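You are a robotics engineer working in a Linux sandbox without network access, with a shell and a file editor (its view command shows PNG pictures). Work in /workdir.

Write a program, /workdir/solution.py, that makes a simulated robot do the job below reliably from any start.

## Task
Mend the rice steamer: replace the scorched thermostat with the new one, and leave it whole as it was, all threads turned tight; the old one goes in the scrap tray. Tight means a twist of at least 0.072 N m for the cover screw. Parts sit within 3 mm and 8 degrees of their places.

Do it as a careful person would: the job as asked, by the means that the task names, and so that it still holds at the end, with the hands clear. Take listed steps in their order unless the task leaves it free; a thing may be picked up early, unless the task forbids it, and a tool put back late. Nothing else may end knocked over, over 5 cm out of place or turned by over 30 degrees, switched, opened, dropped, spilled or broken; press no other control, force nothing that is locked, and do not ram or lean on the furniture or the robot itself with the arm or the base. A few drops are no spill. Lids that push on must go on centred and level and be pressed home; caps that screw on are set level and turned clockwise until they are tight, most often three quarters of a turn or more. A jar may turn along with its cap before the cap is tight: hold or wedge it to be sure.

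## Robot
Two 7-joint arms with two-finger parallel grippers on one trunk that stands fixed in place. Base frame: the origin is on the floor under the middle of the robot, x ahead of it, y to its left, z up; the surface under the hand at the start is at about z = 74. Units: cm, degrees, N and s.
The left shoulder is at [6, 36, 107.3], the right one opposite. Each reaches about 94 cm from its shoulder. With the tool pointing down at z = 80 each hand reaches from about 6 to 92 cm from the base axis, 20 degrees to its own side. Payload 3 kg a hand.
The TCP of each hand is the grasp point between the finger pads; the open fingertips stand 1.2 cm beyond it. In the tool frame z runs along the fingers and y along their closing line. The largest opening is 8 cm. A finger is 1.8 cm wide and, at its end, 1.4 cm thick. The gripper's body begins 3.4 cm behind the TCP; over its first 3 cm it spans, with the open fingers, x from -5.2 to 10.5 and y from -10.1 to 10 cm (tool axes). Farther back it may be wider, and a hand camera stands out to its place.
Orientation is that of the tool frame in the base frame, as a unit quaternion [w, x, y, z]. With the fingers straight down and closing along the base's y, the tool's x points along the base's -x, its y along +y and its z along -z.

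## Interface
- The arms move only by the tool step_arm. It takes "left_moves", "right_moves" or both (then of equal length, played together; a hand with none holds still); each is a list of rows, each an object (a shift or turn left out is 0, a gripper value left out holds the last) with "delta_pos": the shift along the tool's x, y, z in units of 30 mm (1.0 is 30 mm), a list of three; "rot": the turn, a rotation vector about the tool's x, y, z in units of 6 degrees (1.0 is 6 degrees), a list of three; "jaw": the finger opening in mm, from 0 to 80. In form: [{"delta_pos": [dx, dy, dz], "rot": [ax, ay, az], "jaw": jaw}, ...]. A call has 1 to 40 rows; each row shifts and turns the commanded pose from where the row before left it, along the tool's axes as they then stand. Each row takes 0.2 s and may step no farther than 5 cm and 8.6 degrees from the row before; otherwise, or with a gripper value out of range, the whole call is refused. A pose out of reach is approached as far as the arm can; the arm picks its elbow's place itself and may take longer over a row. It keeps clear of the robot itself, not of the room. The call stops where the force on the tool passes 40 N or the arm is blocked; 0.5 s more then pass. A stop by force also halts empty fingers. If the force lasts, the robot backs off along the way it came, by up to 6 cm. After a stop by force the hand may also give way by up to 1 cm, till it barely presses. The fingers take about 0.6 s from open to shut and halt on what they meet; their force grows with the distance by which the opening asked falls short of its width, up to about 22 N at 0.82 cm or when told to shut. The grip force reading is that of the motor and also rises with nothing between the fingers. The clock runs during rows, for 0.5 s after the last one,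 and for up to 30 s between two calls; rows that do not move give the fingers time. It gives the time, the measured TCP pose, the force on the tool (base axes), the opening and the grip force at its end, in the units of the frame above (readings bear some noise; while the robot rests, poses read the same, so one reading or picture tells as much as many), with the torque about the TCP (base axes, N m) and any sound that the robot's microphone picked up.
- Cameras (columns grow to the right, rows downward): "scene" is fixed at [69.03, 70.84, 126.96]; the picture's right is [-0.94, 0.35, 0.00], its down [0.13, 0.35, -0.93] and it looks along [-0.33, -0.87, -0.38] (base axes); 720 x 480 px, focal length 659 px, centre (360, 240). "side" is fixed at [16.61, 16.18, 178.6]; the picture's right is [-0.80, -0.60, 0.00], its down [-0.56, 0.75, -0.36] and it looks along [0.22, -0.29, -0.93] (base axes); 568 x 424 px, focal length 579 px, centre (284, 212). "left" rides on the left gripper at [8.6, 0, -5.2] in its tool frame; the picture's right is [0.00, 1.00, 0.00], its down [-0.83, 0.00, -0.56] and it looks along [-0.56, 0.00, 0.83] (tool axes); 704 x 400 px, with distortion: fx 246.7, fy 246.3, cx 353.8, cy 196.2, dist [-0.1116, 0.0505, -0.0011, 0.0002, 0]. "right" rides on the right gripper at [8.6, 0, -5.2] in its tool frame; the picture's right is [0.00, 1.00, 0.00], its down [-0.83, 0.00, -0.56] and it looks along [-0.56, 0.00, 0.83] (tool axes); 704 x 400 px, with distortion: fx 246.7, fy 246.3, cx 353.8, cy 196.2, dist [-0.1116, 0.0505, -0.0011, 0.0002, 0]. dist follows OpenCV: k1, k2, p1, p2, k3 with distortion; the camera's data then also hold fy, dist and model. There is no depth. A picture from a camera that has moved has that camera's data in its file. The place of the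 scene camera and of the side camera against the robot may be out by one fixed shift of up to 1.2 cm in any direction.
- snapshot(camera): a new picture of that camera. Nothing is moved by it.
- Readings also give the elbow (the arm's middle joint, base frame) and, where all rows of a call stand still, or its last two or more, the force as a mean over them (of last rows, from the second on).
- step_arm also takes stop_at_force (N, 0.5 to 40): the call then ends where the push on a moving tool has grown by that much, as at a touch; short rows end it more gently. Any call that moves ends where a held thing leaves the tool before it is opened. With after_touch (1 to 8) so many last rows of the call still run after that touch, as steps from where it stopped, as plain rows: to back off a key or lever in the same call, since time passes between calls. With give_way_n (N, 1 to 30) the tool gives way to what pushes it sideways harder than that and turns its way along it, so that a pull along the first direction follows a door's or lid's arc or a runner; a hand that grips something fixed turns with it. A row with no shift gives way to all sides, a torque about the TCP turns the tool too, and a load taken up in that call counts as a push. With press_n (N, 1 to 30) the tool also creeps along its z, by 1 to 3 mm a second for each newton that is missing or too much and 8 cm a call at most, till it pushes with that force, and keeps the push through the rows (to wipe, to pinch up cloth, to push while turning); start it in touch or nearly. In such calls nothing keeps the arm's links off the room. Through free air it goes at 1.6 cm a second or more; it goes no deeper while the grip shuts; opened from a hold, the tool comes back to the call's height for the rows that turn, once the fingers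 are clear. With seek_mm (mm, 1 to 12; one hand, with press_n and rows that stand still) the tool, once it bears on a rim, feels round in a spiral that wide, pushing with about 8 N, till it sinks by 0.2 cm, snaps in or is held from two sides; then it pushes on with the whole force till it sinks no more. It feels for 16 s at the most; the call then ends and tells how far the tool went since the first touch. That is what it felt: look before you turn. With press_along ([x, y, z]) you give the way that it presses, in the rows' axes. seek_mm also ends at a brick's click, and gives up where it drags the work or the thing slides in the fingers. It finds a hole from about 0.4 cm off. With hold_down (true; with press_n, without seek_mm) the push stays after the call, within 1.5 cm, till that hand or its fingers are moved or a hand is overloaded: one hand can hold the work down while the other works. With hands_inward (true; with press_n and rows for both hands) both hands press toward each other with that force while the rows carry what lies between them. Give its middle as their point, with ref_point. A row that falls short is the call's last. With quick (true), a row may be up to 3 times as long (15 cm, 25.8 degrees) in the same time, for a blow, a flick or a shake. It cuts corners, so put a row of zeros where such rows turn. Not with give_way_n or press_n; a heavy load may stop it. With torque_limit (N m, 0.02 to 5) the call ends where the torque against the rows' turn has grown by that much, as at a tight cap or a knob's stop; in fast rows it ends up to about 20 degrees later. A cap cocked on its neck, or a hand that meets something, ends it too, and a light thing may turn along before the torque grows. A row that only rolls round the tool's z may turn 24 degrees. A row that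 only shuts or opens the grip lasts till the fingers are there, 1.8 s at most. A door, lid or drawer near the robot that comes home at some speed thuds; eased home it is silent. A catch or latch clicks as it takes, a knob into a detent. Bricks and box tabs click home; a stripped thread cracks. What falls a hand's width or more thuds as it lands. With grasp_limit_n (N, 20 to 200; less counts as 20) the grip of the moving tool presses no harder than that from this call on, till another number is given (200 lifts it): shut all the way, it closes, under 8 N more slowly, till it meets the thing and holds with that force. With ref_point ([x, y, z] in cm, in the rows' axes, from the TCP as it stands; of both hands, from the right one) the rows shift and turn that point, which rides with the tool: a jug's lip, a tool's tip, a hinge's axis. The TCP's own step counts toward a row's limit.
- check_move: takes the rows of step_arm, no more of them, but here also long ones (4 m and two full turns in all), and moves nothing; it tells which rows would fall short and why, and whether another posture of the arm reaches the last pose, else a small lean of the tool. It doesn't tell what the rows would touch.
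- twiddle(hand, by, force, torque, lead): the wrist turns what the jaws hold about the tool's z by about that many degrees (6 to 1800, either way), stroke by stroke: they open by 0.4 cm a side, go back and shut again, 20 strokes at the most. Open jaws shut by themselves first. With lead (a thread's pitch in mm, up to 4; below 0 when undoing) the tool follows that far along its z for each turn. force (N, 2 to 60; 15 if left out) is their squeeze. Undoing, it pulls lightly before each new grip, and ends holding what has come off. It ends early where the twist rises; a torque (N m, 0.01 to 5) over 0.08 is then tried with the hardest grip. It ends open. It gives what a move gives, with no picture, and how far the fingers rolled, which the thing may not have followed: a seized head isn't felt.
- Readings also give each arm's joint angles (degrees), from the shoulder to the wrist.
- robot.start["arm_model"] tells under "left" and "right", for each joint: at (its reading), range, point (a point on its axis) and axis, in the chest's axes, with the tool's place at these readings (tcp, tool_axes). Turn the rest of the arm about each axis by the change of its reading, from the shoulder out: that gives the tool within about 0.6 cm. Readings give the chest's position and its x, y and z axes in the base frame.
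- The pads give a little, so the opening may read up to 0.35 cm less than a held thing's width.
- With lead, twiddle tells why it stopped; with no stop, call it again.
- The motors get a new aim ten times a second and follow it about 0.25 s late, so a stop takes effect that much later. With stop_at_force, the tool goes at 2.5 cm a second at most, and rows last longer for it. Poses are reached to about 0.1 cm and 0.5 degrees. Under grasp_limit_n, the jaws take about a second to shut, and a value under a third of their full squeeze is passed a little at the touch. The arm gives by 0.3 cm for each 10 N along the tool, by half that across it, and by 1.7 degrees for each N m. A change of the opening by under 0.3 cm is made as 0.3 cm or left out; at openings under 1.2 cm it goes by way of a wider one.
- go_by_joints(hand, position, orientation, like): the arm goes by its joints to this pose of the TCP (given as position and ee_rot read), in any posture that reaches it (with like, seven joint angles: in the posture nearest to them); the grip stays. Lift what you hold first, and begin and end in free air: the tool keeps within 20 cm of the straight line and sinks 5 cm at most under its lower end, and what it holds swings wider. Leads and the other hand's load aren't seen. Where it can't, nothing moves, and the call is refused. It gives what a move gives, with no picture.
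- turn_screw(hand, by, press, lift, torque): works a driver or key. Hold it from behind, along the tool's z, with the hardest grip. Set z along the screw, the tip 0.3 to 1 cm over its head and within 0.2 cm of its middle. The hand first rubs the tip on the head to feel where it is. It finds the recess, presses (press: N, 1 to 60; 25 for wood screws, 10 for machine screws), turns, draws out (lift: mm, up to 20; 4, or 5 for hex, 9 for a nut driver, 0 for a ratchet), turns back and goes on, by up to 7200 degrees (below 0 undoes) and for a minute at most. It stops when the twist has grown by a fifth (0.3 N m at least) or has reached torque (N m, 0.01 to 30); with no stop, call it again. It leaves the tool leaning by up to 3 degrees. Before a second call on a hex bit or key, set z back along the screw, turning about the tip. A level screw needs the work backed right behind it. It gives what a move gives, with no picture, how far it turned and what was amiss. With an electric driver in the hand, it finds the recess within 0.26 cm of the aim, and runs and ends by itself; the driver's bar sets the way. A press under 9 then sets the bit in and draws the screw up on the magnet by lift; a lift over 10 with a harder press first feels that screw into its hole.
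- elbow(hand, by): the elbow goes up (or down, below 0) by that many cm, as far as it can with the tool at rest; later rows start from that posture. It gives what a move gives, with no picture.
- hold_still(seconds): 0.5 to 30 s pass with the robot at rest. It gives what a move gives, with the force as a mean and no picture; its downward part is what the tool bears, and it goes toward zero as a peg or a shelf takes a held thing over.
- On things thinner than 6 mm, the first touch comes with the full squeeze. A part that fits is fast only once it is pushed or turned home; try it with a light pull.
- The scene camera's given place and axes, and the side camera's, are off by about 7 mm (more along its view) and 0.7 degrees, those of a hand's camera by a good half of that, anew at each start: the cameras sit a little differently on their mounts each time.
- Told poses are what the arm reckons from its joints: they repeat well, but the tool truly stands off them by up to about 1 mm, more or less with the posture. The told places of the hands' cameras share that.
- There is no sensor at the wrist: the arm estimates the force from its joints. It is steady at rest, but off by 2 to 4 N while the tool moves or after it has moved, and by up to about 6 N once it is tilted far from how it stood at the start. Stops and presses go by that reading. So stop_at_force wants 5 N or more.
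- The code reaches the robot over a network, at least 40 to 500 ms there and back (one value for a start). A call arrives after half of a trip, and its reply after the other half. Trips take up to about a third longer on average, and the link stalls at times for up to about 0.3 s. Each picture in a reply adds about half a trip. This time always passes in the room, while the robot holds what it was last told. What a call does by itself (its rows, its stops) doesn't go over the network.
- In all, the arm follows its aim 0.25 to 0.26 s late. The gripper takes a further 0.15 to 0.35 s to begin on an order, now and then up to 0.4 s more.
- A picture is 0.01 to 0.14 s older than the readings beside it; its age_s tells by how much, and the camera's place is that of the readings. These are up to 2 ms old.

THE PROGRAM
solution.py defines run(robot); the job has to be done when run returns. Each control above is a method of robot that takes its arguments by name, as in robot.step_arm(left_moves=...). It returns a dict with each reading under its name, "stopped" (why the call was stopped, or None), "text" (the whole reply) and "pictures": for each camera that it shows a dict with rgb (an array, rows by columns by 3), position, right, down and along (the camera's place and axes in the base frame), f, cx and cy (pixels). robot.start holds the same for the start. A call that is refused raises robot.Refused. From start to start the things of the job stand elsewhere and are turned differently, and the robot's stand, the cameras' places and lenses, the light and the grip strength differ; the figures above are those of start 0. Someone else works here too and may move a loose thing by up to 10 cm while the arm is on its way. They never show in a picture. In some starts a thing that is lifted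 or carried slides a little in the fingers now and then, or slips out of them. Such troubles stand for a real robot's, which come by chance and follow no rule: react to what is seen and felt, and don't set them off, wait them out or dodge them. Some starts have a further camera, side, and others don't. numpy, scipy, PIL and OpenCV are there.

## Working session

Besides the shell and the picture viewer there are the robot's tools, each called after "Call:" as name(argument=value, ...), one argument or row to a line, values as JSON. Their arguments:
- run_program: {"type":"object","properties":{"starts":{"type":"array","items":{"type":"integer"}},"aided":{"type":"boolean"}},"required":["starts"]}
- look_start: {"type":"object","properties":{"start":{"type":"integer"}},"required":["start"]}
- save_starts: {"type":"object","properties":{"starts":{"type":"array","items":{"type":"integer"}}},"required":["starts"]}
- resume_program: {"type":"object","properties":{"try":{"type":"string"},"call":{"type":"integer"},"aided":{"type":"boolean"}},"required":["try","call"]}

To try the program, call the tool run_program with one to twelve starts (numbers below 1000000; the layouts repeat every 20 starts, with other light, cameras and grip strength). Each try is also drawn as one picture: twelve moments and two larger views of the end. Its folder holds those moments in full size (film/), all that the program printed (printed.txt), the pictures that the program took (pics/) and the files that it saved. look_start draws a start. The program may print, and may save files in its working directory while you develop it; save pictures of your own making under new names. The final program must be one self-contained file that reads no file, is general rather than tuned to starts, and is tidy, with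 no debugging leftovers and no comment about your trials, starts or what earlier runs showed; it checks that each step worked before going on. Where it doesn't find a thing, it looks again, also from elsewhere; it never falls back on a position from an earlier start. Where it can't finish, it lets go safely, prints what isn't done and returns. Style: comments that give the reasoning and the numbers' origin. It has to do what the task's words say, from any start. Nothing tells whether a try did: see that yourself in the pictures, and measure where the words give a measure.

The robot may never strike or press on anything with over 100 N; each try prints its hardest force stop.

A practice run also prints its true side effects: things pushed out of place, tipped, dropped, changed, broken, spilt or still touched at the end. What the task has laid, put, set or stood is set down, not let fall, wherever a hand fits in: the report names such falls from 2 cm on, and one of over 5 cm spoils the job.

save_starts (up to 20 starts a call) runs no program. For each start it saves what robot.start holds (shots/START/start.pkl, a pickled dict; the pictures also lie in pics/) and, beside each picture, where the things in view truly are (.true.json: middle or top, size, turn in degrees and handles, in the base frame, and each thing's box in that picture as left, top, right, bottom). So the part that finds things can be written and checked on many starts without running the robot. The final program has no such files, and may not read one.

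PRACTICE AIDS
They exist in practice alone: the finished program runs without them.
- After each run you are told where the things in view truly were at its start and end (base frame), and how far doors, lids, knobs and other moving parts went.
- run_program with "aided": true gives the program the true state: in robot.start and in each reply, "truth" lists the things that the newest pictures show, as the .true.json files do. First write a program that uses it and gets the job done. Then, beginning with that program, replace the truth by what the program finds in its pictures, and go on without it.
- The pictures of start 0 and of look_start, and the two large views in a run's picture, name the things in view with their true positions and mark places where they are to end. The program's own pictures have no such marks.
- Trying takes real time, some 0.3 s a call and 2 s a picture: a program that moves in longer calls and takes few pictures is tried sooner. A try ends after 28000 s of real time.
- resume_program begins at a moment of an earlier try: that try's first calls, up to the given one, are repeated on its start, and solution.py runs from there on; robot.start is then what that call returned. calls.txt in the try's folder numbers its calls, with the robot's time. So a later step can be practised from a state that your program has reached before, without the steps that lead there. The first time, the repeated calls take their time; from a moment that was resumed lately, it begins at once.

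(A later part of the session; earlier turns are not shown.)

```bash
cd /workdir && cat src/see.py src/things.py
```

```text
# ---------------------------------------------------------------- seeing
# A thing's shape is a list of convex pieces. Each piece is a cloud of points and a tint: the way in
# which its colour differs from what surrounds it. A pose is found by pulling the pieces'
# outlines onto edges of that tint. Tints are ratios of colours, so light and cast drop out.
DARK = np.array([-1.0, -1.0, -1.0]) / 3
YELLOW = np.array([0.0, 1.5, -1.5])
GREEN = np.array([-1.0, 1.0, 0.0])
LEAF = np.array([-1.0, 0.5, -0.5])  # green against grey, whether lit or in shade
STEEL = np.array([-0.5, -2.3, 1.8])  # grey against wood, whether it glints or not
RUST = np.array([1.0, 0.0, -1.0])  # brown against grey, black, wood or red
SOOT = np.array([-1.0, -1.0, 2.0])  # black against brown
STREAK = np.zeros(3)  # a thin line, dark in some lights and glinting in others
UNSEEN = None  # a piece that only hides others

Piece = namedtuple("Piece", "cloud tint hides weight", defaults=(False, 1.0))


def drum(radius, heights, x=0.0, y=0.0, sides=48):
    a = np.arange(sides) * 2 * np.pi / sides
    rings = np.broadcast_arrays(np.atleast_1d(radius), np.atleast_1d(heights))
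    return np.vstack([np.column_stack([x + r * np.cos(a), y + r * np.sin(a), np.full(sides, z)])
                      for r, z in zip(*rings)])


def block(xs, ys, zs):
    return np.array([[x, y, z] for x in xs for y in ys for z in zs], float)


def moved(shape, T):
    return [piece._replace(cloud=carry(T, piece.cloud)) for piece in shape]


class View:
    """A hand camera's picture. `seat` is the camera's told pose in the tool frame, and `mount`
    the shift and turn from there to its true one."""

    def __init__(self, picture, tool, seat, mount, gap):
        self.rgb = cv2.GaussianBlur(picture["rgb"].astype(np.float32), (0, 0), 0.7)
        self.tool, self.seat, self.mount = tool, seat, mount
        self.focal = np.array([picture["f"], picture.get("fy", picture["f"])])
        self.centre = np.array([picture["cx"], picture["cy"]])
        self.lens = picture.get("dist", np.zeros(5))
        self.clear = np.zeros(self.rgb.shape[:2], np.uint8)
        self.clear[3:-3, 3:-3] = 1
        for part in self.own_hand(gap):
            self.blank(self.clear, carry(tool, part))

    @staticmethod
    def own_hand(gap):
        """The gripper's body, fingertips and finger links, with a millimetre or two to spare."""
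        yield block((-3.2, 3.2), np.linspace(-10, 10, 9), (-3.9,))
        for side in (-1, 1):
            yield block((-1.05, 1.05), side * (gap / 2 + np.array([-0.05, 1.55])), (1.3, -1.3))
            yield np.vstack([block((-1.05, 1.05), side * (gap / 2 + np.array([0.4, 1.6])), (-0.6,)),
                             block((-1.5, 1.5), side * (gap / 2 + np.array([0.3, 3.8])), (-4.2,))])

    def camera(self, mount=None):
        mount = self.mount if mount is None else mount
        return self.tool @ pose(self.seat[:3, 3] + mount[:3], rotmat(mount[3:]) @ self.seat[:3, :3])

    def flat(self, points, mount=None):
        """Where the points would lie in a picture without distortion, at unit focal length."""
        local = carry(inv(self.camera(mount)), points)
        return local[..., :2] / np.maximum(local[..., 2:], 0.1)

    def pixels(self, points, mount=None):
        x, y = np.moveaxis(np.clip(self.flat(points, mount), -5, 5), -1, 0)
        k1, k2, p1, p2, k3 = self.lens
        r2 = x * x + y * y
        swell = 1 + r2 * (k1 + r2 * (k2 + r2 * k3))
        bent = [x * swell + 2 * p1 * x * y + p2 * (r2 + 2 * x * x),
                y * swell + 2 * p2 * x * y + p1 * (r2 + 2 * y * y)]
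        return self.centre + self.focal * np.stack(bent, -1)

    def blank(self, mask, cloud):
        cv2.fillConvexPoly(mask, cv2.convexHull(np.round(self.pixels(cloud)).astype(np.int32)), 0)

    def hide(self, shape, T):
        """Leaves out the part of the picture that a held thing fills."""
        for piece in shape:
            self.blank(self.clear, carry(T, piece.cloud))
        self.clear = cv2.erode(self.clear, np.ones((5, 5), np.uint8))

    @staticmethod
    def sample(image, uv, mode=cv2.INTER_LINEAR):
        uv = np.clip(uv, -9, 9999).astype(np.float32)
        return cv2.remap(image, uv[..., 0], uv[..., 1], mode)

    def from_above(self, middle, half, cell):
        """The level square round `middle` as a map (rows along y): colours, and where it is in view."""
        steps = np.arange(-half, half + cell / 2, cell)
        grid = middle + np.stack([*np.meshgrid(steps, steps), np.zeros((len(steps),) * 2)], -1)
        uv = self.pixels(grid)
        return grid, self.sample(self.rgb, uv), self.sample(self.clear, uv, cv2.INTER_NEAREST) > 0

    def outline(self, piece, T):
        """Points, about 3 px apart, on the piece's outline in this picture, and its outward normals."""
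        cloud = carry(T, piece.cloud)
        flat = self.flat(cloud).astype(np.float32)
        ring = cv2.convexHull(flat, returnPoints=False)[:, 0]
        ring = np.append(ring, ring[0]) if len(ring) > 2 else ring
        run = np.append(0, np.cumsum(norm(np.diff(flat[ring], axis=0), axis=1))) * self.focal[0]
        count = int(np.clip(run[-1] / 3, 8, 300))
        marks = (np.arange(count) + 0.5) * run[-1] / count
        points, ahead = (np.column_stack([np.interp(marks + lead, run, c) for c in piece.cloud[ring].T])
                         for lead in (0, 0.2))
        along = self.pixels(carry(T, ahead)) - self.pixels(carry(T, points)) + 1e-9
        return points, along[:, ::-1] * [1, -1] / norm(along, axis=1, keepdims=True)

    def edges(self, shape, T, reach):
        """For each outline point in view: the best edge within `reach` px along its normal."""
        eye = self.camera()[:3, 3]
        far = [norm(carry(T, piece.cloud.mean(0)) - eye) for piece in shape]
        rows = []
        for piece, own in zip(shape, far):
            if piece.tint is UNSEEN:
                continue
            points, normals = self.outline(piece, T)
            mask = self.clear.copy()
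            for other, distance in zip(shape, far):
                if other.hides and distance < own:
                    self.blank(mask, carry(T, other.cloud))
            seen = self.sample(mask, self.pixels(carry(T, points))[None], cv2.INTER_NEAREST)[0] > 0
            marks = np.tile([*piece.tint, piece.weight], (len(points), 1))
            rows.append(np.column_stack([points, normals, marks])[seen])
        points, normals, tints, weights = np.split(np.vstack(rows), [3, 5, 8], axis=1)
        if not len(points):
            return points, normals, normals, weights[:, 0], weights[:, 0]
        uv = self.pixels(carry(T, points))
        steps = np.arange(-np.ceil(reach) - 3, np.ceil(reach) + 3.1, 0.5)
        across = uv[:, None] + steps[:, None] * normals[:, None]
        profile = sum(self.sample(self.rgb, across + k * normals[:, None, ::-1] * [1, -1]) for k in (-1, 0, 1)) / 3
        profile /= profile.mean(1, keepdims=True) + 10  # the 10 keeps grain in the dark from counting
        fall = np.einsum("nkc,nc->nk", profile[:, 4:-6] - profile[:, 6:-4], tints)
        ridge = np.abs((profile[:, :-10] + profile[:, 10:]) / 2 - profile[:, 5:-5]).mean(2)
        answer = np.where(tints.any(1, keepdims=True), fall, ridge)
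        steps, inner = steps[6:-6], answer[:, 1:-1]
        peaks = np.where((inner >= answer[:, :-2]) & (inner >= answer[:, 2:]), np.maximum(inner, 0), 0)
        best = np.argmax(peaks * np.exp(-(steps / reach) ** 2), axis=1)
        index = np.arange(len(best))
        before, top, after = (answer[index, best + k] for k in range(3))
        offset = steps[best] + np.clip(0.25 * (after - before) / (2 * top - before - after + 1e-9), -0.25, 0.25)
        # Grain makes edges of 0.02 or so; from 0.08 on an edge counts in full.
        trust = np.clip((peaks[index, best] - 0.02) / 0.06, 0, 1)
        return points, normals, uv + offset[:, None] * normals, trust, weights[:, 0]


def fit(views, shape, T, give, reach=8.0, mount_give=np.zeros(6)):
    """Refines the pose T. `give` is how far it may be off along and about its own axes (cm, degrees).
    Returns the pose, the share of the outline that lies on edges, and the camera mount."""
    give, mount = np.append(give, mount_give).astype(float), views[0].mount
    free = give > 0
    x = np.zeros(free.sum())

    def state(x):
        d = np.zeros(12)
        d[free] = x * give[free]
        return T @ nudge(d[:6]), mount + d[6:]

    def misses(x):
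        now, seat = state(x)
        return np.concatenate([np.sum((view.pixels(carry(now, points), seat) - uv) * normals, axis=1)
                               for view, (points, normals, uv, _, _) in zip(views, found)])

    for span in np.geomspace(reach, 2.0, 6):
        found = [view.edges(shape, state(x)[0], span) for view in views]
        trust, weight = (np.concatenate([f[k] for f in found]) for k in (3, 4))
        if len(trust) < 12:
            return T, 0.0, mount
        for _ in range(3):
            miss = misses(x)
            slope = np.column_stack([(misses(x + 0.01 * e) - miss) / 0.01 for e in np.eye(len(x))])
            pull = slope.T * trust * weight / (1 + (3 * miss / span) ** 2)
            x = x - np.linalg.solve(pull @ slope + np.eye(len(x)), pull @ miss + x)
        for view in views:
            view.mount = state(x)[1]
    now, mount = state(x)
    # What is hidden doesn't count against a pose, unless that is over half of the outline.
    whole = sum(len(view.outline(piece, now)[0]) * piece.weight
                for view in views for piece in shape if piece.tint is not UNSEEN)
    return now, np.sum(weight * trust * (np.abs(misses(x)) < 1.2)) / max(weight.sum(), whole / 2), mount


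def search(view, shape, T, radius, yaws, count):
    """Rough poses within `radius` of T, best first. A sketch of the shape, as the camera would
    see it at each yaw, is laid over a map of the picture's local contrasts."""
    cloud = np.vstack([piece.cloud for piece in shape]) @ T[:3, :3].T
    size = norm(cloud[:, :2], axis=1).max() + 2.5
    cell, level = max(0.12, size / 50), np.median(cloud[:, 2])
    n, m = int(size / cell), int(radius / cell)
    middle = T[:3, 3] + level * UP
    grid, colours, seen = view.from_above(middle, (n + m) * cell, cell)

    logs, known = np.log(colours + 10), seen[..., None].astype(np.float32)
    logs -= 0.7 * logs.mean(2, keepdims=True)  # shade changes brightness far more than hue
    around = cv2.GaussianBlur(np.dstack([logs * known, known]), (0, 0), 0.9 / cell)
    field = (logs - around[..., :3] / (around[..., 3:] + 1e-6)) * known
    sight = middle - view.camera()[:3, 3]
    scores = []
    for yaw in yaws:
        sketch = np.zeros((2 * n + 1, 2 * n + 1, 3), np.float32)
        for piece in shape:
            if piece.tint is not UNSEEN:
                points = piece.cloud @ (turn("z", yaw) @ T[:3, :3]).T - level * UP
                shadow = (points - points[:, 2:] * sight / sight[2])[:, :2] / cell + n
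                hull = cv2.convexHull(np.round(8 * shadow).astype(np.int32))
                sketch += cv2.fillConvexPoly(np.zeros_like(sketch), hull, piece.tint.tolist(), shift=3)
        halo = cv2.GaussianBlur(np.abs(sketch).sum(2), (0, 0), 0.5 / cell)
        clutter = cv2.matchTemplate((field ** 2).sum(2), halo / halo.sum(), cv2.TM_CCORR)
        scores.append(cv2.matchTemplate(field, sketch, cv2.TM_CCORR) / np.sqrt(clutter + 0.003))
    scores, away = np.array(scores), grid[n:-n, n:-n] - middle
    scores[:, norm(away, axis=2) > radius] = -np.inf
    poses = []
    for _ in range(count):
        k, i, j = np.unravel_index(np.argmax(scores), scores.shape)
        poses.append(pose(T[:3, 3] + away[i, j], turn("z", yaws[k]) @ T[:3, :3]))
        alike = np.abs(wrap(np.array(yaws) - yaws[k])) < 25
        scores[alike[:, None, None] & (norm(away - away[i, j], axis=2) < 1.5)] = -np.inf
    return poses


def refit(view, shape, T, give, good=0.6):
    """Like fit, but starts afresh from either side while the outline is poorly met."""
    give = np.array(give, float)
    best = fit([view], shape, T, give)
    for d in [s * g for g in np.diag(give)[give > 0] for s in (0.7, -0.7)]:
        if best[1] >= good:
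            break
        best = max(best, fit([view], shape, T @ nudge(d), give), key=lambda result: result[1])
    return best[:2]


# ---------------------------------------------------------------- the things
# Sizes were taken off pictures. Each thing has its own axes, with z up as it rests.
def rounded(half_x, half_y, corner, heights):
    return np.vstack([drum(corner, heights, x * (half_x - corner), y * (half_y - corner), 16)
                      for x in (-1, 1) for y in (-1, 1)])


def barrel(stations, radii, squareness=2.0):
    """A body along x whose cross-section is a circle, or a rounded square."""
    a = np.arange(32) * np.pi / 16
    section = np.column_stack([np.cos(a), np.sin(a)])
    section /= norm(section, squareness, axis=1, keepdims=True)
    return np.vstack([np.column_stack([np.full(32, x), r * section]) for x, r in zip(stations, radii)])


# Open steamer: origin in the middle of its rim, the lever's pivot post toward -x. The pieces are
# the rim, the heating plate, the screw posts with their holes, and the guide pins.
RIM = 14.6
SCREWS = np.array([[0.0, 7.6, 0.0], [0.0, -7.6, 0.0]])
STEAMER = [Piece(drum(8.78, 0.0, sides=96), DARK),
           Piece(drum(9.22, 0.0, sides=96), -DARK, False, 0.3),
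           Piece(drum(6.62, -4.1, sides=96), -DARK, False, 0.3),
           *(Piece(drum(0.65, 0.0, x, y), -DARK, False, 3.0) for x, y, _ in SCREWS),
           *(Piece(drum(0.22, 0.0, x, y), DARK, False, 2.0) for x, y, _ in SCREWS),
           *(Piece(drum(0.5, -0.05, -s, s), -DARK, False, 2.0) for s in (5.4, -5.4))]

# Cover: origin in the middle of its top face. Disc, knob, vent slots and feet.
KNOB = 1.5
COVER = [Piece(drum(9.2, (0.0, -0.3), sides=96), DARK),
         Piece(drum(2.05, (0.0, KNOB)), UNSEEN, True),
         *(Piece(block((3.0, 4.9), (0.0,), (0.0,)) @ turn("z", a), STREAK) for a in range(0, 360, 15)),
         *(Piece(drum((0.8, 0.78), (0.0, 1.32), s * x, s * y), DARK, True, 0.5)
           for x, y in ((-7.2, 2.02), (-6.22, -4.2)) for s in (1, -1))]

# Lever: origin in the middle of its underside, the hole for the thermostat's stem toward +x.
LEVER = [Piece(rounded(4.71, 0.9, 0.4, (0.0, 0.23)), YELLOW),
         Piece(block((-2.25, 1.4), (-0.27, 0.27), (0.2, 1.2)), UNSEEN, True),
         *(Piece(drum(0.26, 0.1, x), -YELLOW, False, 2.0) for x in (-3.68, 3.3))]

# Thermostats and spring: origin in the middle of the underside. The new thermostat mirrors what
# is round it, but for its flat top, which is greyer than wood, and its green collar. The old one
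# is dark brown, and its collar is black.
STEM = Piece(drum(0.28, (2.2, 3.9)), UNSEEN, True)
NEW = [Piece(drum(1.9, 1.8), -1.3 * YELLOW, False, 0.5), Piece(drum(0.97, (1.8, 2.1)), LEAF, True), STEM]
OLD = [Piece(drum(1.9, (0.8, 1.8)), DARK + 0.6 * RUST), Piece(drum(0.97, (1.8, 2.1)), SOOT, True, 2.0), STEM]
SPRING = [Piece(drum(1.15, (0.05, 1.15)), STEEL)]

# After a fall: the spring on the dark cover, where it shows as a bright ring, and the old
# thermostat on its side, its stem toward +x.
STRAY = [Piece(drum(1.2, (0.05, 1.15)), -2 * DARK), Piece(drum(0.9, 0.6), 2 * DARK)]
TOPPLED = moved([Piece(drum(1.9, (0.0, 1.8)), RUST, True), Piece(drum(0.28, (2.3, 3.9)), RUST, True, 2.0)],
                pose((-0.9, 0, 1.9), turn("y", 90)))

# Driver: origin at the tip, which points along +x. Butt, grip, collar, shaft and blackened tip.
DRIVER = [Piece(barrel((-9.49, -9.29, -9.01, -8.56), (0.4, 1.09, 1.47, 1.6), 2.65), YELLOW, True),
          Piece(barrel((-8.56, -7.3, -6.34, -5.4), (1.6, 1.62, 1.54, 1.25), 2.65), DARK, True),
          Piece(barrel((-5.4, -4.48, -4.35), (1.25, 1.3, 1.23), 2.65), YELLOW, True),
          Piece(barrel((-4.35, -1.52), (0.27, 0.27)), UNSEEN, True),
          Piece(barrel((-1.52, -0.38, 0.0), (0.27, 0.27, 0.08)), DARK, True, 2.0)]

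# The scrap tray, and the two battens that keep the cover's captive screws off the board.
TRAY = [Piece(rounded(6.5, 5.5, 1.2, (0.0, 2.8)), -GREEN)]
BATTENS = [Piece(block((-5.5, 5.5), (y - 0.45, y + 0.45), (0.0, 0.9)), 2 * DARK) for y in (-5.5, 5.5)]

# The leaflet stands on the green table, 1.2 cm under the board's top, and leans back. This is its lowest strip.
SHEET = pose(-1.2 * UP, turn("y", 27))
LEAFLET = [Piece(carry(SHEET, block((0.0,), (-21.0, 21.0), (0.0, 7.0))), -GREEN - DARK)]

# The tops of what a hand must keep clear of: the steamer's body, switch panel and handles; the
# cover's knob, feet and screw heads; and the tray's walls.
BULK = [drum(9.3, 1.8), block((-11.4, -8.0), (-3.6, 3.6), (0.0,)), block((-2.8, 2.8), (-11.3, 11.3), (-9.0,))]
STUDS = [piece.cloud for piece in COVER if piece.hides] + [drum(0.5, 0.6, x, y) for x, y, _ in SCREWS]
WALLS = [block(s * np.array(xs), s * np.array(ys), (2.8,)) for s in (1, -1)
         for xs, ys in (((6.1, 6.5), (-5.5, 5.5)), ((-6.5, 6.5), (5.1, 5.5)))]

# A grip: the tool's pose in the thing's axes, the steps in which it may be turned about the
# thing's z, the opening on the way in, the thing's width, and the opening to ask for.
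# Fingertips reach 1.2 cm past the TCP; the heights keep them just off what lies below.
Grip = namedtuple("Grip", "tool step jaw width ask", defaults=(0.0,))
ROUND = 15
BY_KNOB = Grip(pose((0, 0, 1.4), DOWN), ROUND, 5.6, 3.93)
BY_RIB = Grip(pose((-0.2, 0, 1.55), DOWN), 180, 1.6, 0.53)
BY_COILS = Grip(pose((0, 0, 1.37), DOWN), ROUND, 4.2, 2.36, 1.9)
BY_RIB_ENDS = Grip(pose((-0.42, 0, 1.55), down(90)), 180, 5.0, 3.62)
BY_BODY = Grip(pose((0, 0, 2.38), DOWN), ROUND, 4.8, 3.68)
BY_FOOT = Grip(pose((0, 0, 1.8), DOWN), ROUND, 4.8, 3.68)
BY_FLANKS = Grip(pose((0, 0, 2.3), DOWN), 180, 5.2, 3.68)
BY_SHAFT = Grip(pose((-1.85, 0, 0.44), turn("x", 180)), 360, 2.6, 0.53)
BY_WAIST = Grip(pose((-7.4, 0, 0.2), turn("x", 180)), 360, 5.0, 3.32)  # 3.1 over flats, 3.55 over edges
BY_HANDLE = Grip(pose((-7.4, 0, 0), turn("x", -90) @ turn("y", 90)), 360, 6.0, 3.1)


def leaning(grip, angle):
    """The grip with the hand leant toward its camera. At 30 degrees the camera just clears the
    board, and the hand's back is 3 cm farther from a wall. The fingertips' corners keep their height."""
    tips = (1.2 - 0.9 * np.sin(np.radians(angle))) * UP
    return grip._replace(tool=grip.tool @ pose(tips, turn("y", -angle)) @ pose(-1.2 * UP))


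LEVER_GRIPS = [leaning(grip, angle) for angle in (0, 10, 20, 30) for grip in (BY_RIB, BY_RIB_ENDS)]
SPRING_GRIPS = [leaning(BY_COILS, angle) for angle in (0, 10, 20, 30)]
THERMOSTAT_GRIPS = [BY_BODY] + [leaning(BY_FOOT, angle) for angle in (10, 20, 30)]
DRIVER_GRIPS = [leaning(grip._replace(tool=tool), angle) for angle in (0, 20)
                for grip in (BY_SHAFT, BY_WAIST) for tool in spins(grip.tool, 180)]

# One way in which a thing may be met. period: the turn after which it looks the same. sure: the
# share of its outline that must lie on edges for it to count as found; the plainer the outline,
# the more of it chance edges meet. grips: its usual grip, then those for tight places. rest: how
# it lies on the board. seat: its pose in the steamer.
Form = namedtuple("Form", "shape period sure grips rest seat", defaults=((), pose(), None))


class Thing:
    """Something on the board, with the form and the pose T in which it was last seen."""

    def __init__(self, name, *forms):
        self.name, self.forms = name, forms
        self.assume(forms[0], None)

    def assume(self, form, T):
        self.shape, self.period, self.sure, self.grips, self.rest, self.seat = form
        self.T = T

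    @property
    def p(self):
        return self.T[:3, 3]

    @property
    def cloud(self):
        return np.vstack([piece.cloud for piece in self.shape])
```

```bash
cd /workdir && cat dev/hooks.py dev/t_228.py dev/t_enter.py dev/t_aim.py; ls runs | tail -30
```

```text
# ======== development hooks: logging only ========
import pickle, sys, time, traceback, builtins
np.set_printoptions(precision=2, suppress=True, linewidth=250)
_log = open('log.txt', 'w'); _S = {'t': 0, 'n': 0, 'truth': {}, 'tag': '', 'job': None, 'elbow': 99}
def L(*a):
    builtins.print('%5.0f' % _S['t'], *a, file=_log); _log.flush()
def print(*a):
    L('PRINT', *a); builtins.print(*a)
KEYS = {'steamer': 'upturned', 'cover': 'bottom cover', 'lever': 'lever', 'spring': 'spring', 'old thermostat': 'scorched', 'new thermostat': 'new th', 'screwdriver': 'driver', 'scrap tray': 'scrap tray'}
def _note(r):
    if 'time_s' in r: _S['t'] = r['time_s']
    _S['now'] = [t for t in r.get('truth') or [] if 'centre' in t]
def _tr(key): return [t for t in _S.get('now', []) if key in t['name']]
def _show(*keys): return ' ; '.join('%s %s y%s t%s' % (k[:6], t['centre'], t['yaw'], t['tilt']) for k in keys for t in _tr(k))
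def _P(T): return '%s y%.1f l%.1f' % (T[:3, 3], heading(T[:3, 0]), lean(T[:3, 2]))
def _who():
    return '/'.join([f.name for f in traceback.extract_stack()[:-2] if not f.name.startswith(('_', '<')) and f.name not in ('persist', 'run', 'go', 'play', 'look', 'refit')][-3:])
def _extra(r):
    x = [l for l in r['text'].split('\n') if l and not l.startswith(('time_s', 'left', 'right', 'chest', 'stopped', 'Stopped', 'truth', 'head pan', 'stops so far'))]
    return 'EXTRA ' + ' / '.join(x)[:300] if x else ''
_play = Arm.play
def _play2(self, rows, **o):
    try: return _play(self, rows, **o)
    finally:
        r = self.reply; _note(r); e = self.read('elbow')[0]; _S['elbow'] = min(_S['elbow'], e)
        keys = [KEYS[self.load.name]] if self.load and self.load.name != 'screwdriver' else ['screw'] if 'press_n' in o else []
        L('   ', self.side[0], _who(), 'n%d' % len(rows), self.p, 'y%.1f' % self.yaw, 'F', self.read('wrist_force'), 'Tz', self.read('torque')[2], 'gap', self.gap, 'J%s' % np.round(self.read('joint angles')[[0, 1, 2]]).astype(int), 'J7', self.read('joint angles')[6], 'E%s' % np.round(self.read('elbow')).astype(int), ('LEANT ' + r['text'].split('leant')[1][:40].replace('\n', ' ')) if 'leant' in r['text'] else '', _show(*keys), ('STOP ' + r['stopped'][8:16] + r['stopped'].split(':', 1)[-1][:70]) if r['stopped'] else '', _extra(r))
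Arm.play = _play2
def _look(self):
    r = self.robot.snapshot(camera=self.side); _note(r); picture = r['pictures'][self.side]
    v = View(picture, self.lens_pose(picture) @ inv(self.seat), self.seat, self.mount, self.gap)
    _S['n'] += 1; pic = dict(picture); pic['png'] = cv2.imencode('.png', pic.pop('rgb'))[1]; job = _S['job']
    tag = 'v%03d_%s_%s_%s' % (_S['n'], self.side[0], _S['tag'], _who().split('/')[-1])
    pickle.dump({'pic': pic, 'side': self.side, 'tool': v.tool, 'seat': self.seat, 'mount': self.mount, 'gap': self.gap, 'floor': self.floor, 'hold': self.hold, 'load': self.load and self.load.name, 'truth': r.get('truth'),
                 'things': {k: t.T for k, t in vars(job).items() if isinstance(t, Thing)}}, open(tag + '.pkl', 'wb'))
    L('   LOOK', tag, 'drift %.3f' % norm(v.tool[:3, 3] - self.p))
    return v
Arm.look = _look
_unwind = Arm.unwind
def _unwind2(self):
    q = self.read('joint angles'); _unwind(self)
    if norm(q - self.read('joint angles')) > 0.5: _note(self.reply); L('   UNWIND', self.side, q, self.read('joint angles'), self.p, self.reply['stopped'])
Arm.unwind = _unwind2
_fit = fit
def fit(views, shape, T, give, *a):
    out = _fit(views, shape, T, give, *a); w = _who()
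    if 'spot' not in w and 'match' not in w: L('   FIT', w, _P(out[0]), 'q %.2f' % out[1], 'd', (inv(T) @ out[0])[:3, 3], rotvec((inv(T) @ out[0])[:3, :3]), out[2] if len(views) > 1 else '')
    else: _S.setdefault('qs', []).append(round(float(out[1]), 2))
    return out
_spot = Job.spot
def _spot2(self, arm, thing, radius):
    T0 = thing.T; _S['qs'] = []; t = time.process_time(); ok = _spot(self, arm, thing, radius)
    L('  SPOT' if ok else '  MISS', thing.name, _P(thing.T), 'moved %.2f' % norm(thing.p - T0[:3, 3]), _S['qs'], '%.1fs' % (time.process_time() - t), _show(KEYS.get(thing.name, '?')))
    return ok
Job.spot = _spot2
_match = Job.match
def _match2(self, view, thing, radius):
    T, q = _match(self, view, thing, radius)
    if 'recover' in _who() and 'spot' not in _who(): L('  MATCH', thing.name, len(thing.shape), _P(T), '%+.2f' % (q - thing.sure), _show(KEYS.get(thing.name, '?')))
    return T, q
Job.match = _match2
_aim = Job.set_tip
def _aim2(self, screw, shift):
    tip = _aim(self, screw, shift); L('  AIM tip', tip, 'screw', carry(self.cover.T, screw.place), 'shift', shift[:2], 'cover yaw %.1f' % heading(self.cover.T[:3, 0])); return tip
Job.set_tip = _aim2
_depth = Job.level
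def _depth2(self, screw, tip):
    d = _depth(self, screw, tip); L('  ENTER' if 'enter' in _who() else '  DEPTH', 'was %.2f now %.2f' % (screw.level, d)); return d
Job.level = _depth2
_persist = persist
def persist(step, *args):
    _S['job'] = step.__self__; _S['tag'] = step.__name__.replace('_', '-')
    L('STEP', step.__name__, [getattr(a, 'name', getattr(a, 'side', getattr(a, 'place', a))) for a in args], 'floors', step.__self__.left.floor, step.__self__.right.floor)
    return _persist(step, *args)
_run = run
def run(robot):
    _note(robot.start)
    try: _run(robot)
    except Exception:
        L(traceback.format_exc()); builtins.print(traceback.format_exc()[-900:])
    L('END elbow', _S['elbow'])
exec(open('/workdir/dev/e2.py').read())
import json,copy
d0=get('061',228,'v*set_tip')[13]; seat,mount,floor=d0['seat'],d0['mount'],d0['floor']; hold=d0['hold']; C=d0['things']['cover']
ims=[]
for f in sorted(glob.glob('/workdir/runs/060_start228/pics/*_left.json')):
    n=int(f.split('/')[-1][:3])
    if n<222: continue
    pic=json.load(open(f)); pic={k:(np.array(v) if isinstance(v,list) else v) for k,v in pic.items()}; pic['rgb']=cv2.imread(f[:-4]+'png')[...,::-1]
    tool=pose(pic['position']-floor*UP,np.column_stack([pic[k] for k in('right','down','along')]))@inv(seat)
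    if lean(tool[:3,2])>20: print(n,'hand over'); continue
    v=View(pic,tool,seat,mount,3.1)
    T,q=refit(v,moved(DRIVER,hold),tool,(0.3,0.1,0.15,1,5,0),0.9); T=T@hold; h=inv(tool)@T
    v2=copy.copy(v); v2.clear=v.clear.copy(); v2.hide(DRIVER,T); C,seen=refit(v2,COVER,C,LEVEL)
    tip=carry(inv(C),T[:3,3])-SCREWS[1]
    print(n,'z %.2f yaw %4.0f'%(tool[2,3],heading(-tool[:3,0])),'tip',h[:3,3],'lean %.1f q %.2f %.2f'%(lean(h[:3,0]),q,seen),'rel',tip,'cover %.1f'%heading(C[:3,0]))
    if n in map(int,sys.argv[1:]):
        c=v.pixels(carry(C,SCREWS[1])+0.3*UP)+[0,25]; im=cv2.resize(cv2.getRectSubPix(pic['rgb'].copy(),(70,110),tuple(map(float,c))),None,fx=4,fy=4,interpolation=cv2.INTER_CUBIC); cv2.putText(im,str(n),(5,20),0,0.7,(255,255,0),2); ims.append(im)
if ims: cv2.imwrite('/tmp/aim.png',np.vstack([np.hstack(ims[:6]),np.hstack(ims[6:12])])[...,::-1])
import glob,re,sys,numpy as np
rows=[]
for f in sorted(sum([glob.glob('/workdir/runs/%s_start*/log.txt'%r) for r in sys.argv[1:]],[])):
    cur=None
    for l in open(f):
        if ' STEP ' in l:
            m=re.search(r'STEP (undo|tighten) .*?(-?7\.6)',l)
            cur=dict(f=f.split('/')[-2],k=m.group(1)[:4]+m.group(2)[0],tries=[],strokes=0,depth=[]) if m else None
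            if cur: rows.append(cur)
        elif cur is None: continue
        elif 'AIM' in l: sh=np.array(re.search(r'shift \[([^]]*)\]',l).group(1).split(),float)
        elif 'ENTER' in l:
            a,b=map(float,re.search(r'was (\S+) now (\S+)',l).groups()); cur['tries'].append((sh,a,b))
        elif 'DEPTH' in l: cur['strokes']+=1; cur['depth'].append(float(l.split()[-1]))
import collections
print(len(rows),'screw jobs; misses hist',sorted(collections.Counter(sum(b>=a+0.2 for s,a,b in r['tries']) for r in rows).items()))
for r in rows:
    miss=sum(b>=a+0.2 for s,a,b in r['tries'])
    if miss>=6: print(r['f'],r['k'],'strokes',r['strokes'],'misses',miss,' '.join('%s%.2f,%.2f'%('+' if b<a+0.2 else 'x',*s) for s,a,b in r['tries'] if b<a+0.2)[:150])
first=[r['tries'][0][2] for r in rows if r['k'].startswith('undo') and r['tries']]
print('first-enter levels',np.histogram(first,np.arange(-0.1,0.55,0.05))[0])
ent=[b-a for r in rows for s,a,b in r['tries']]
print('enter-level diffs',dict(zip(np.arange(-0.5,0.5,0.05).round(2),np.histogram(ent,np.arange(-0.5,0.55,0.05))[0])))
print('low enters',[(r['f'],r['k'],a,b) for r in rows for s,a,b in r['tries'] if b<0.07][:20])
print('end depth tighten',np.histogram([r['depth'][-1] for r in rows if r['k'].startswith('tigh') and r['depth']],np.arange(-0.05,0.3,0.025))[0])
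print('first depth undo',np.histogram([r['depth'][0] for r in rows if r['k'].startswith('undo') and r['depth']],np.arange(-0.05,0.3,0.025))[0])
exec(open('/workdir/dev/e2.py').read())
def aim(d):
    v=d['v']; T,held,_=fit([v],DRIVER,v.tool@d['hold'],(0,0.1,0.1,0,1,1),5.0)
    import copy; v2=copy.copy(v); v2.clear=v.clear.copy(); v2.hide(DRIVER,T)
    C,seen=refit(v2,COVER,d['things']['cover'],LEVEL); return T,held,C,seen
if __name__=='__main__':
    D=get(sys.argv[1],int(sys.argv[2]),'v*set_tip'); ims=[]
    for k in map(int,sys.argv[3:]):
        d=D[k]; v=d['v']; T,held,C,seen=aim(d); S=10
        sc=min((carry(C,s) for s in SCREWS),key=lambda p:norm(p-T[:3,3]))
        c=v.pixels(sc+0.3*UP)+[0,12]
        im=cv2.resize(np.clip(d['pic']['rgb'],0,255).astype(np.uint8),None,fx=S,fy=S,interpolation=cv2.INTER_CUBIC)
        def dots(P,col):
            for a in v.pixels(P): cv2.circle(im,tuple(np.round((a+0.5)*S-0.5).astype(int)),2,col,-1)
        z=tr(d,'cover screw'); zs=[t['centre'] for t in d['truth'] if 'cover screw' in t['name']]; z=min(zs,key=lambda p:norm(np.array(p[:2])-sc[:2]))[2]-89.9
        dots(sc+drum(0.43,0.3+z,sides=20),(255,0,0)); dots((sc+(0.38+z)*UP)[None],(255,0,0))
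        for p in DRIVER[2:]: dots(carry(T,v.outline(p,T)[0]),(0,255,0))
        ims.append(cv2.getRectSubPix(im,(400,640),(float(round(c[0]*S)),float(round(c[1]*S)))))
        print(k,'held %.2f seen %.2f'%(held,seen),'tip',carry(inv(v.tool),T[:3,3]),'screw',sc,'z',round(z,1),'yaw %.1f'%heading(C[:3,0]),'mount',d['mount'])
    cv2.imwrite('/tmp/aim.png',np.hstack(ims)[...,::-1])
059_start210
059_start211
059_start212
059_start213
059_start214
059_start215
059_start216
059_start217
059_start218
059_start219
060_start220
060_start221
060_start222
060_start223
060_start224
060_start225
060_start226
060_start227
060_start228
060_start229
060_start230
060_start231
061_start228
061_start232
061_start233
061_start234
061_start235
061_start236
061_start237
061_start238
```

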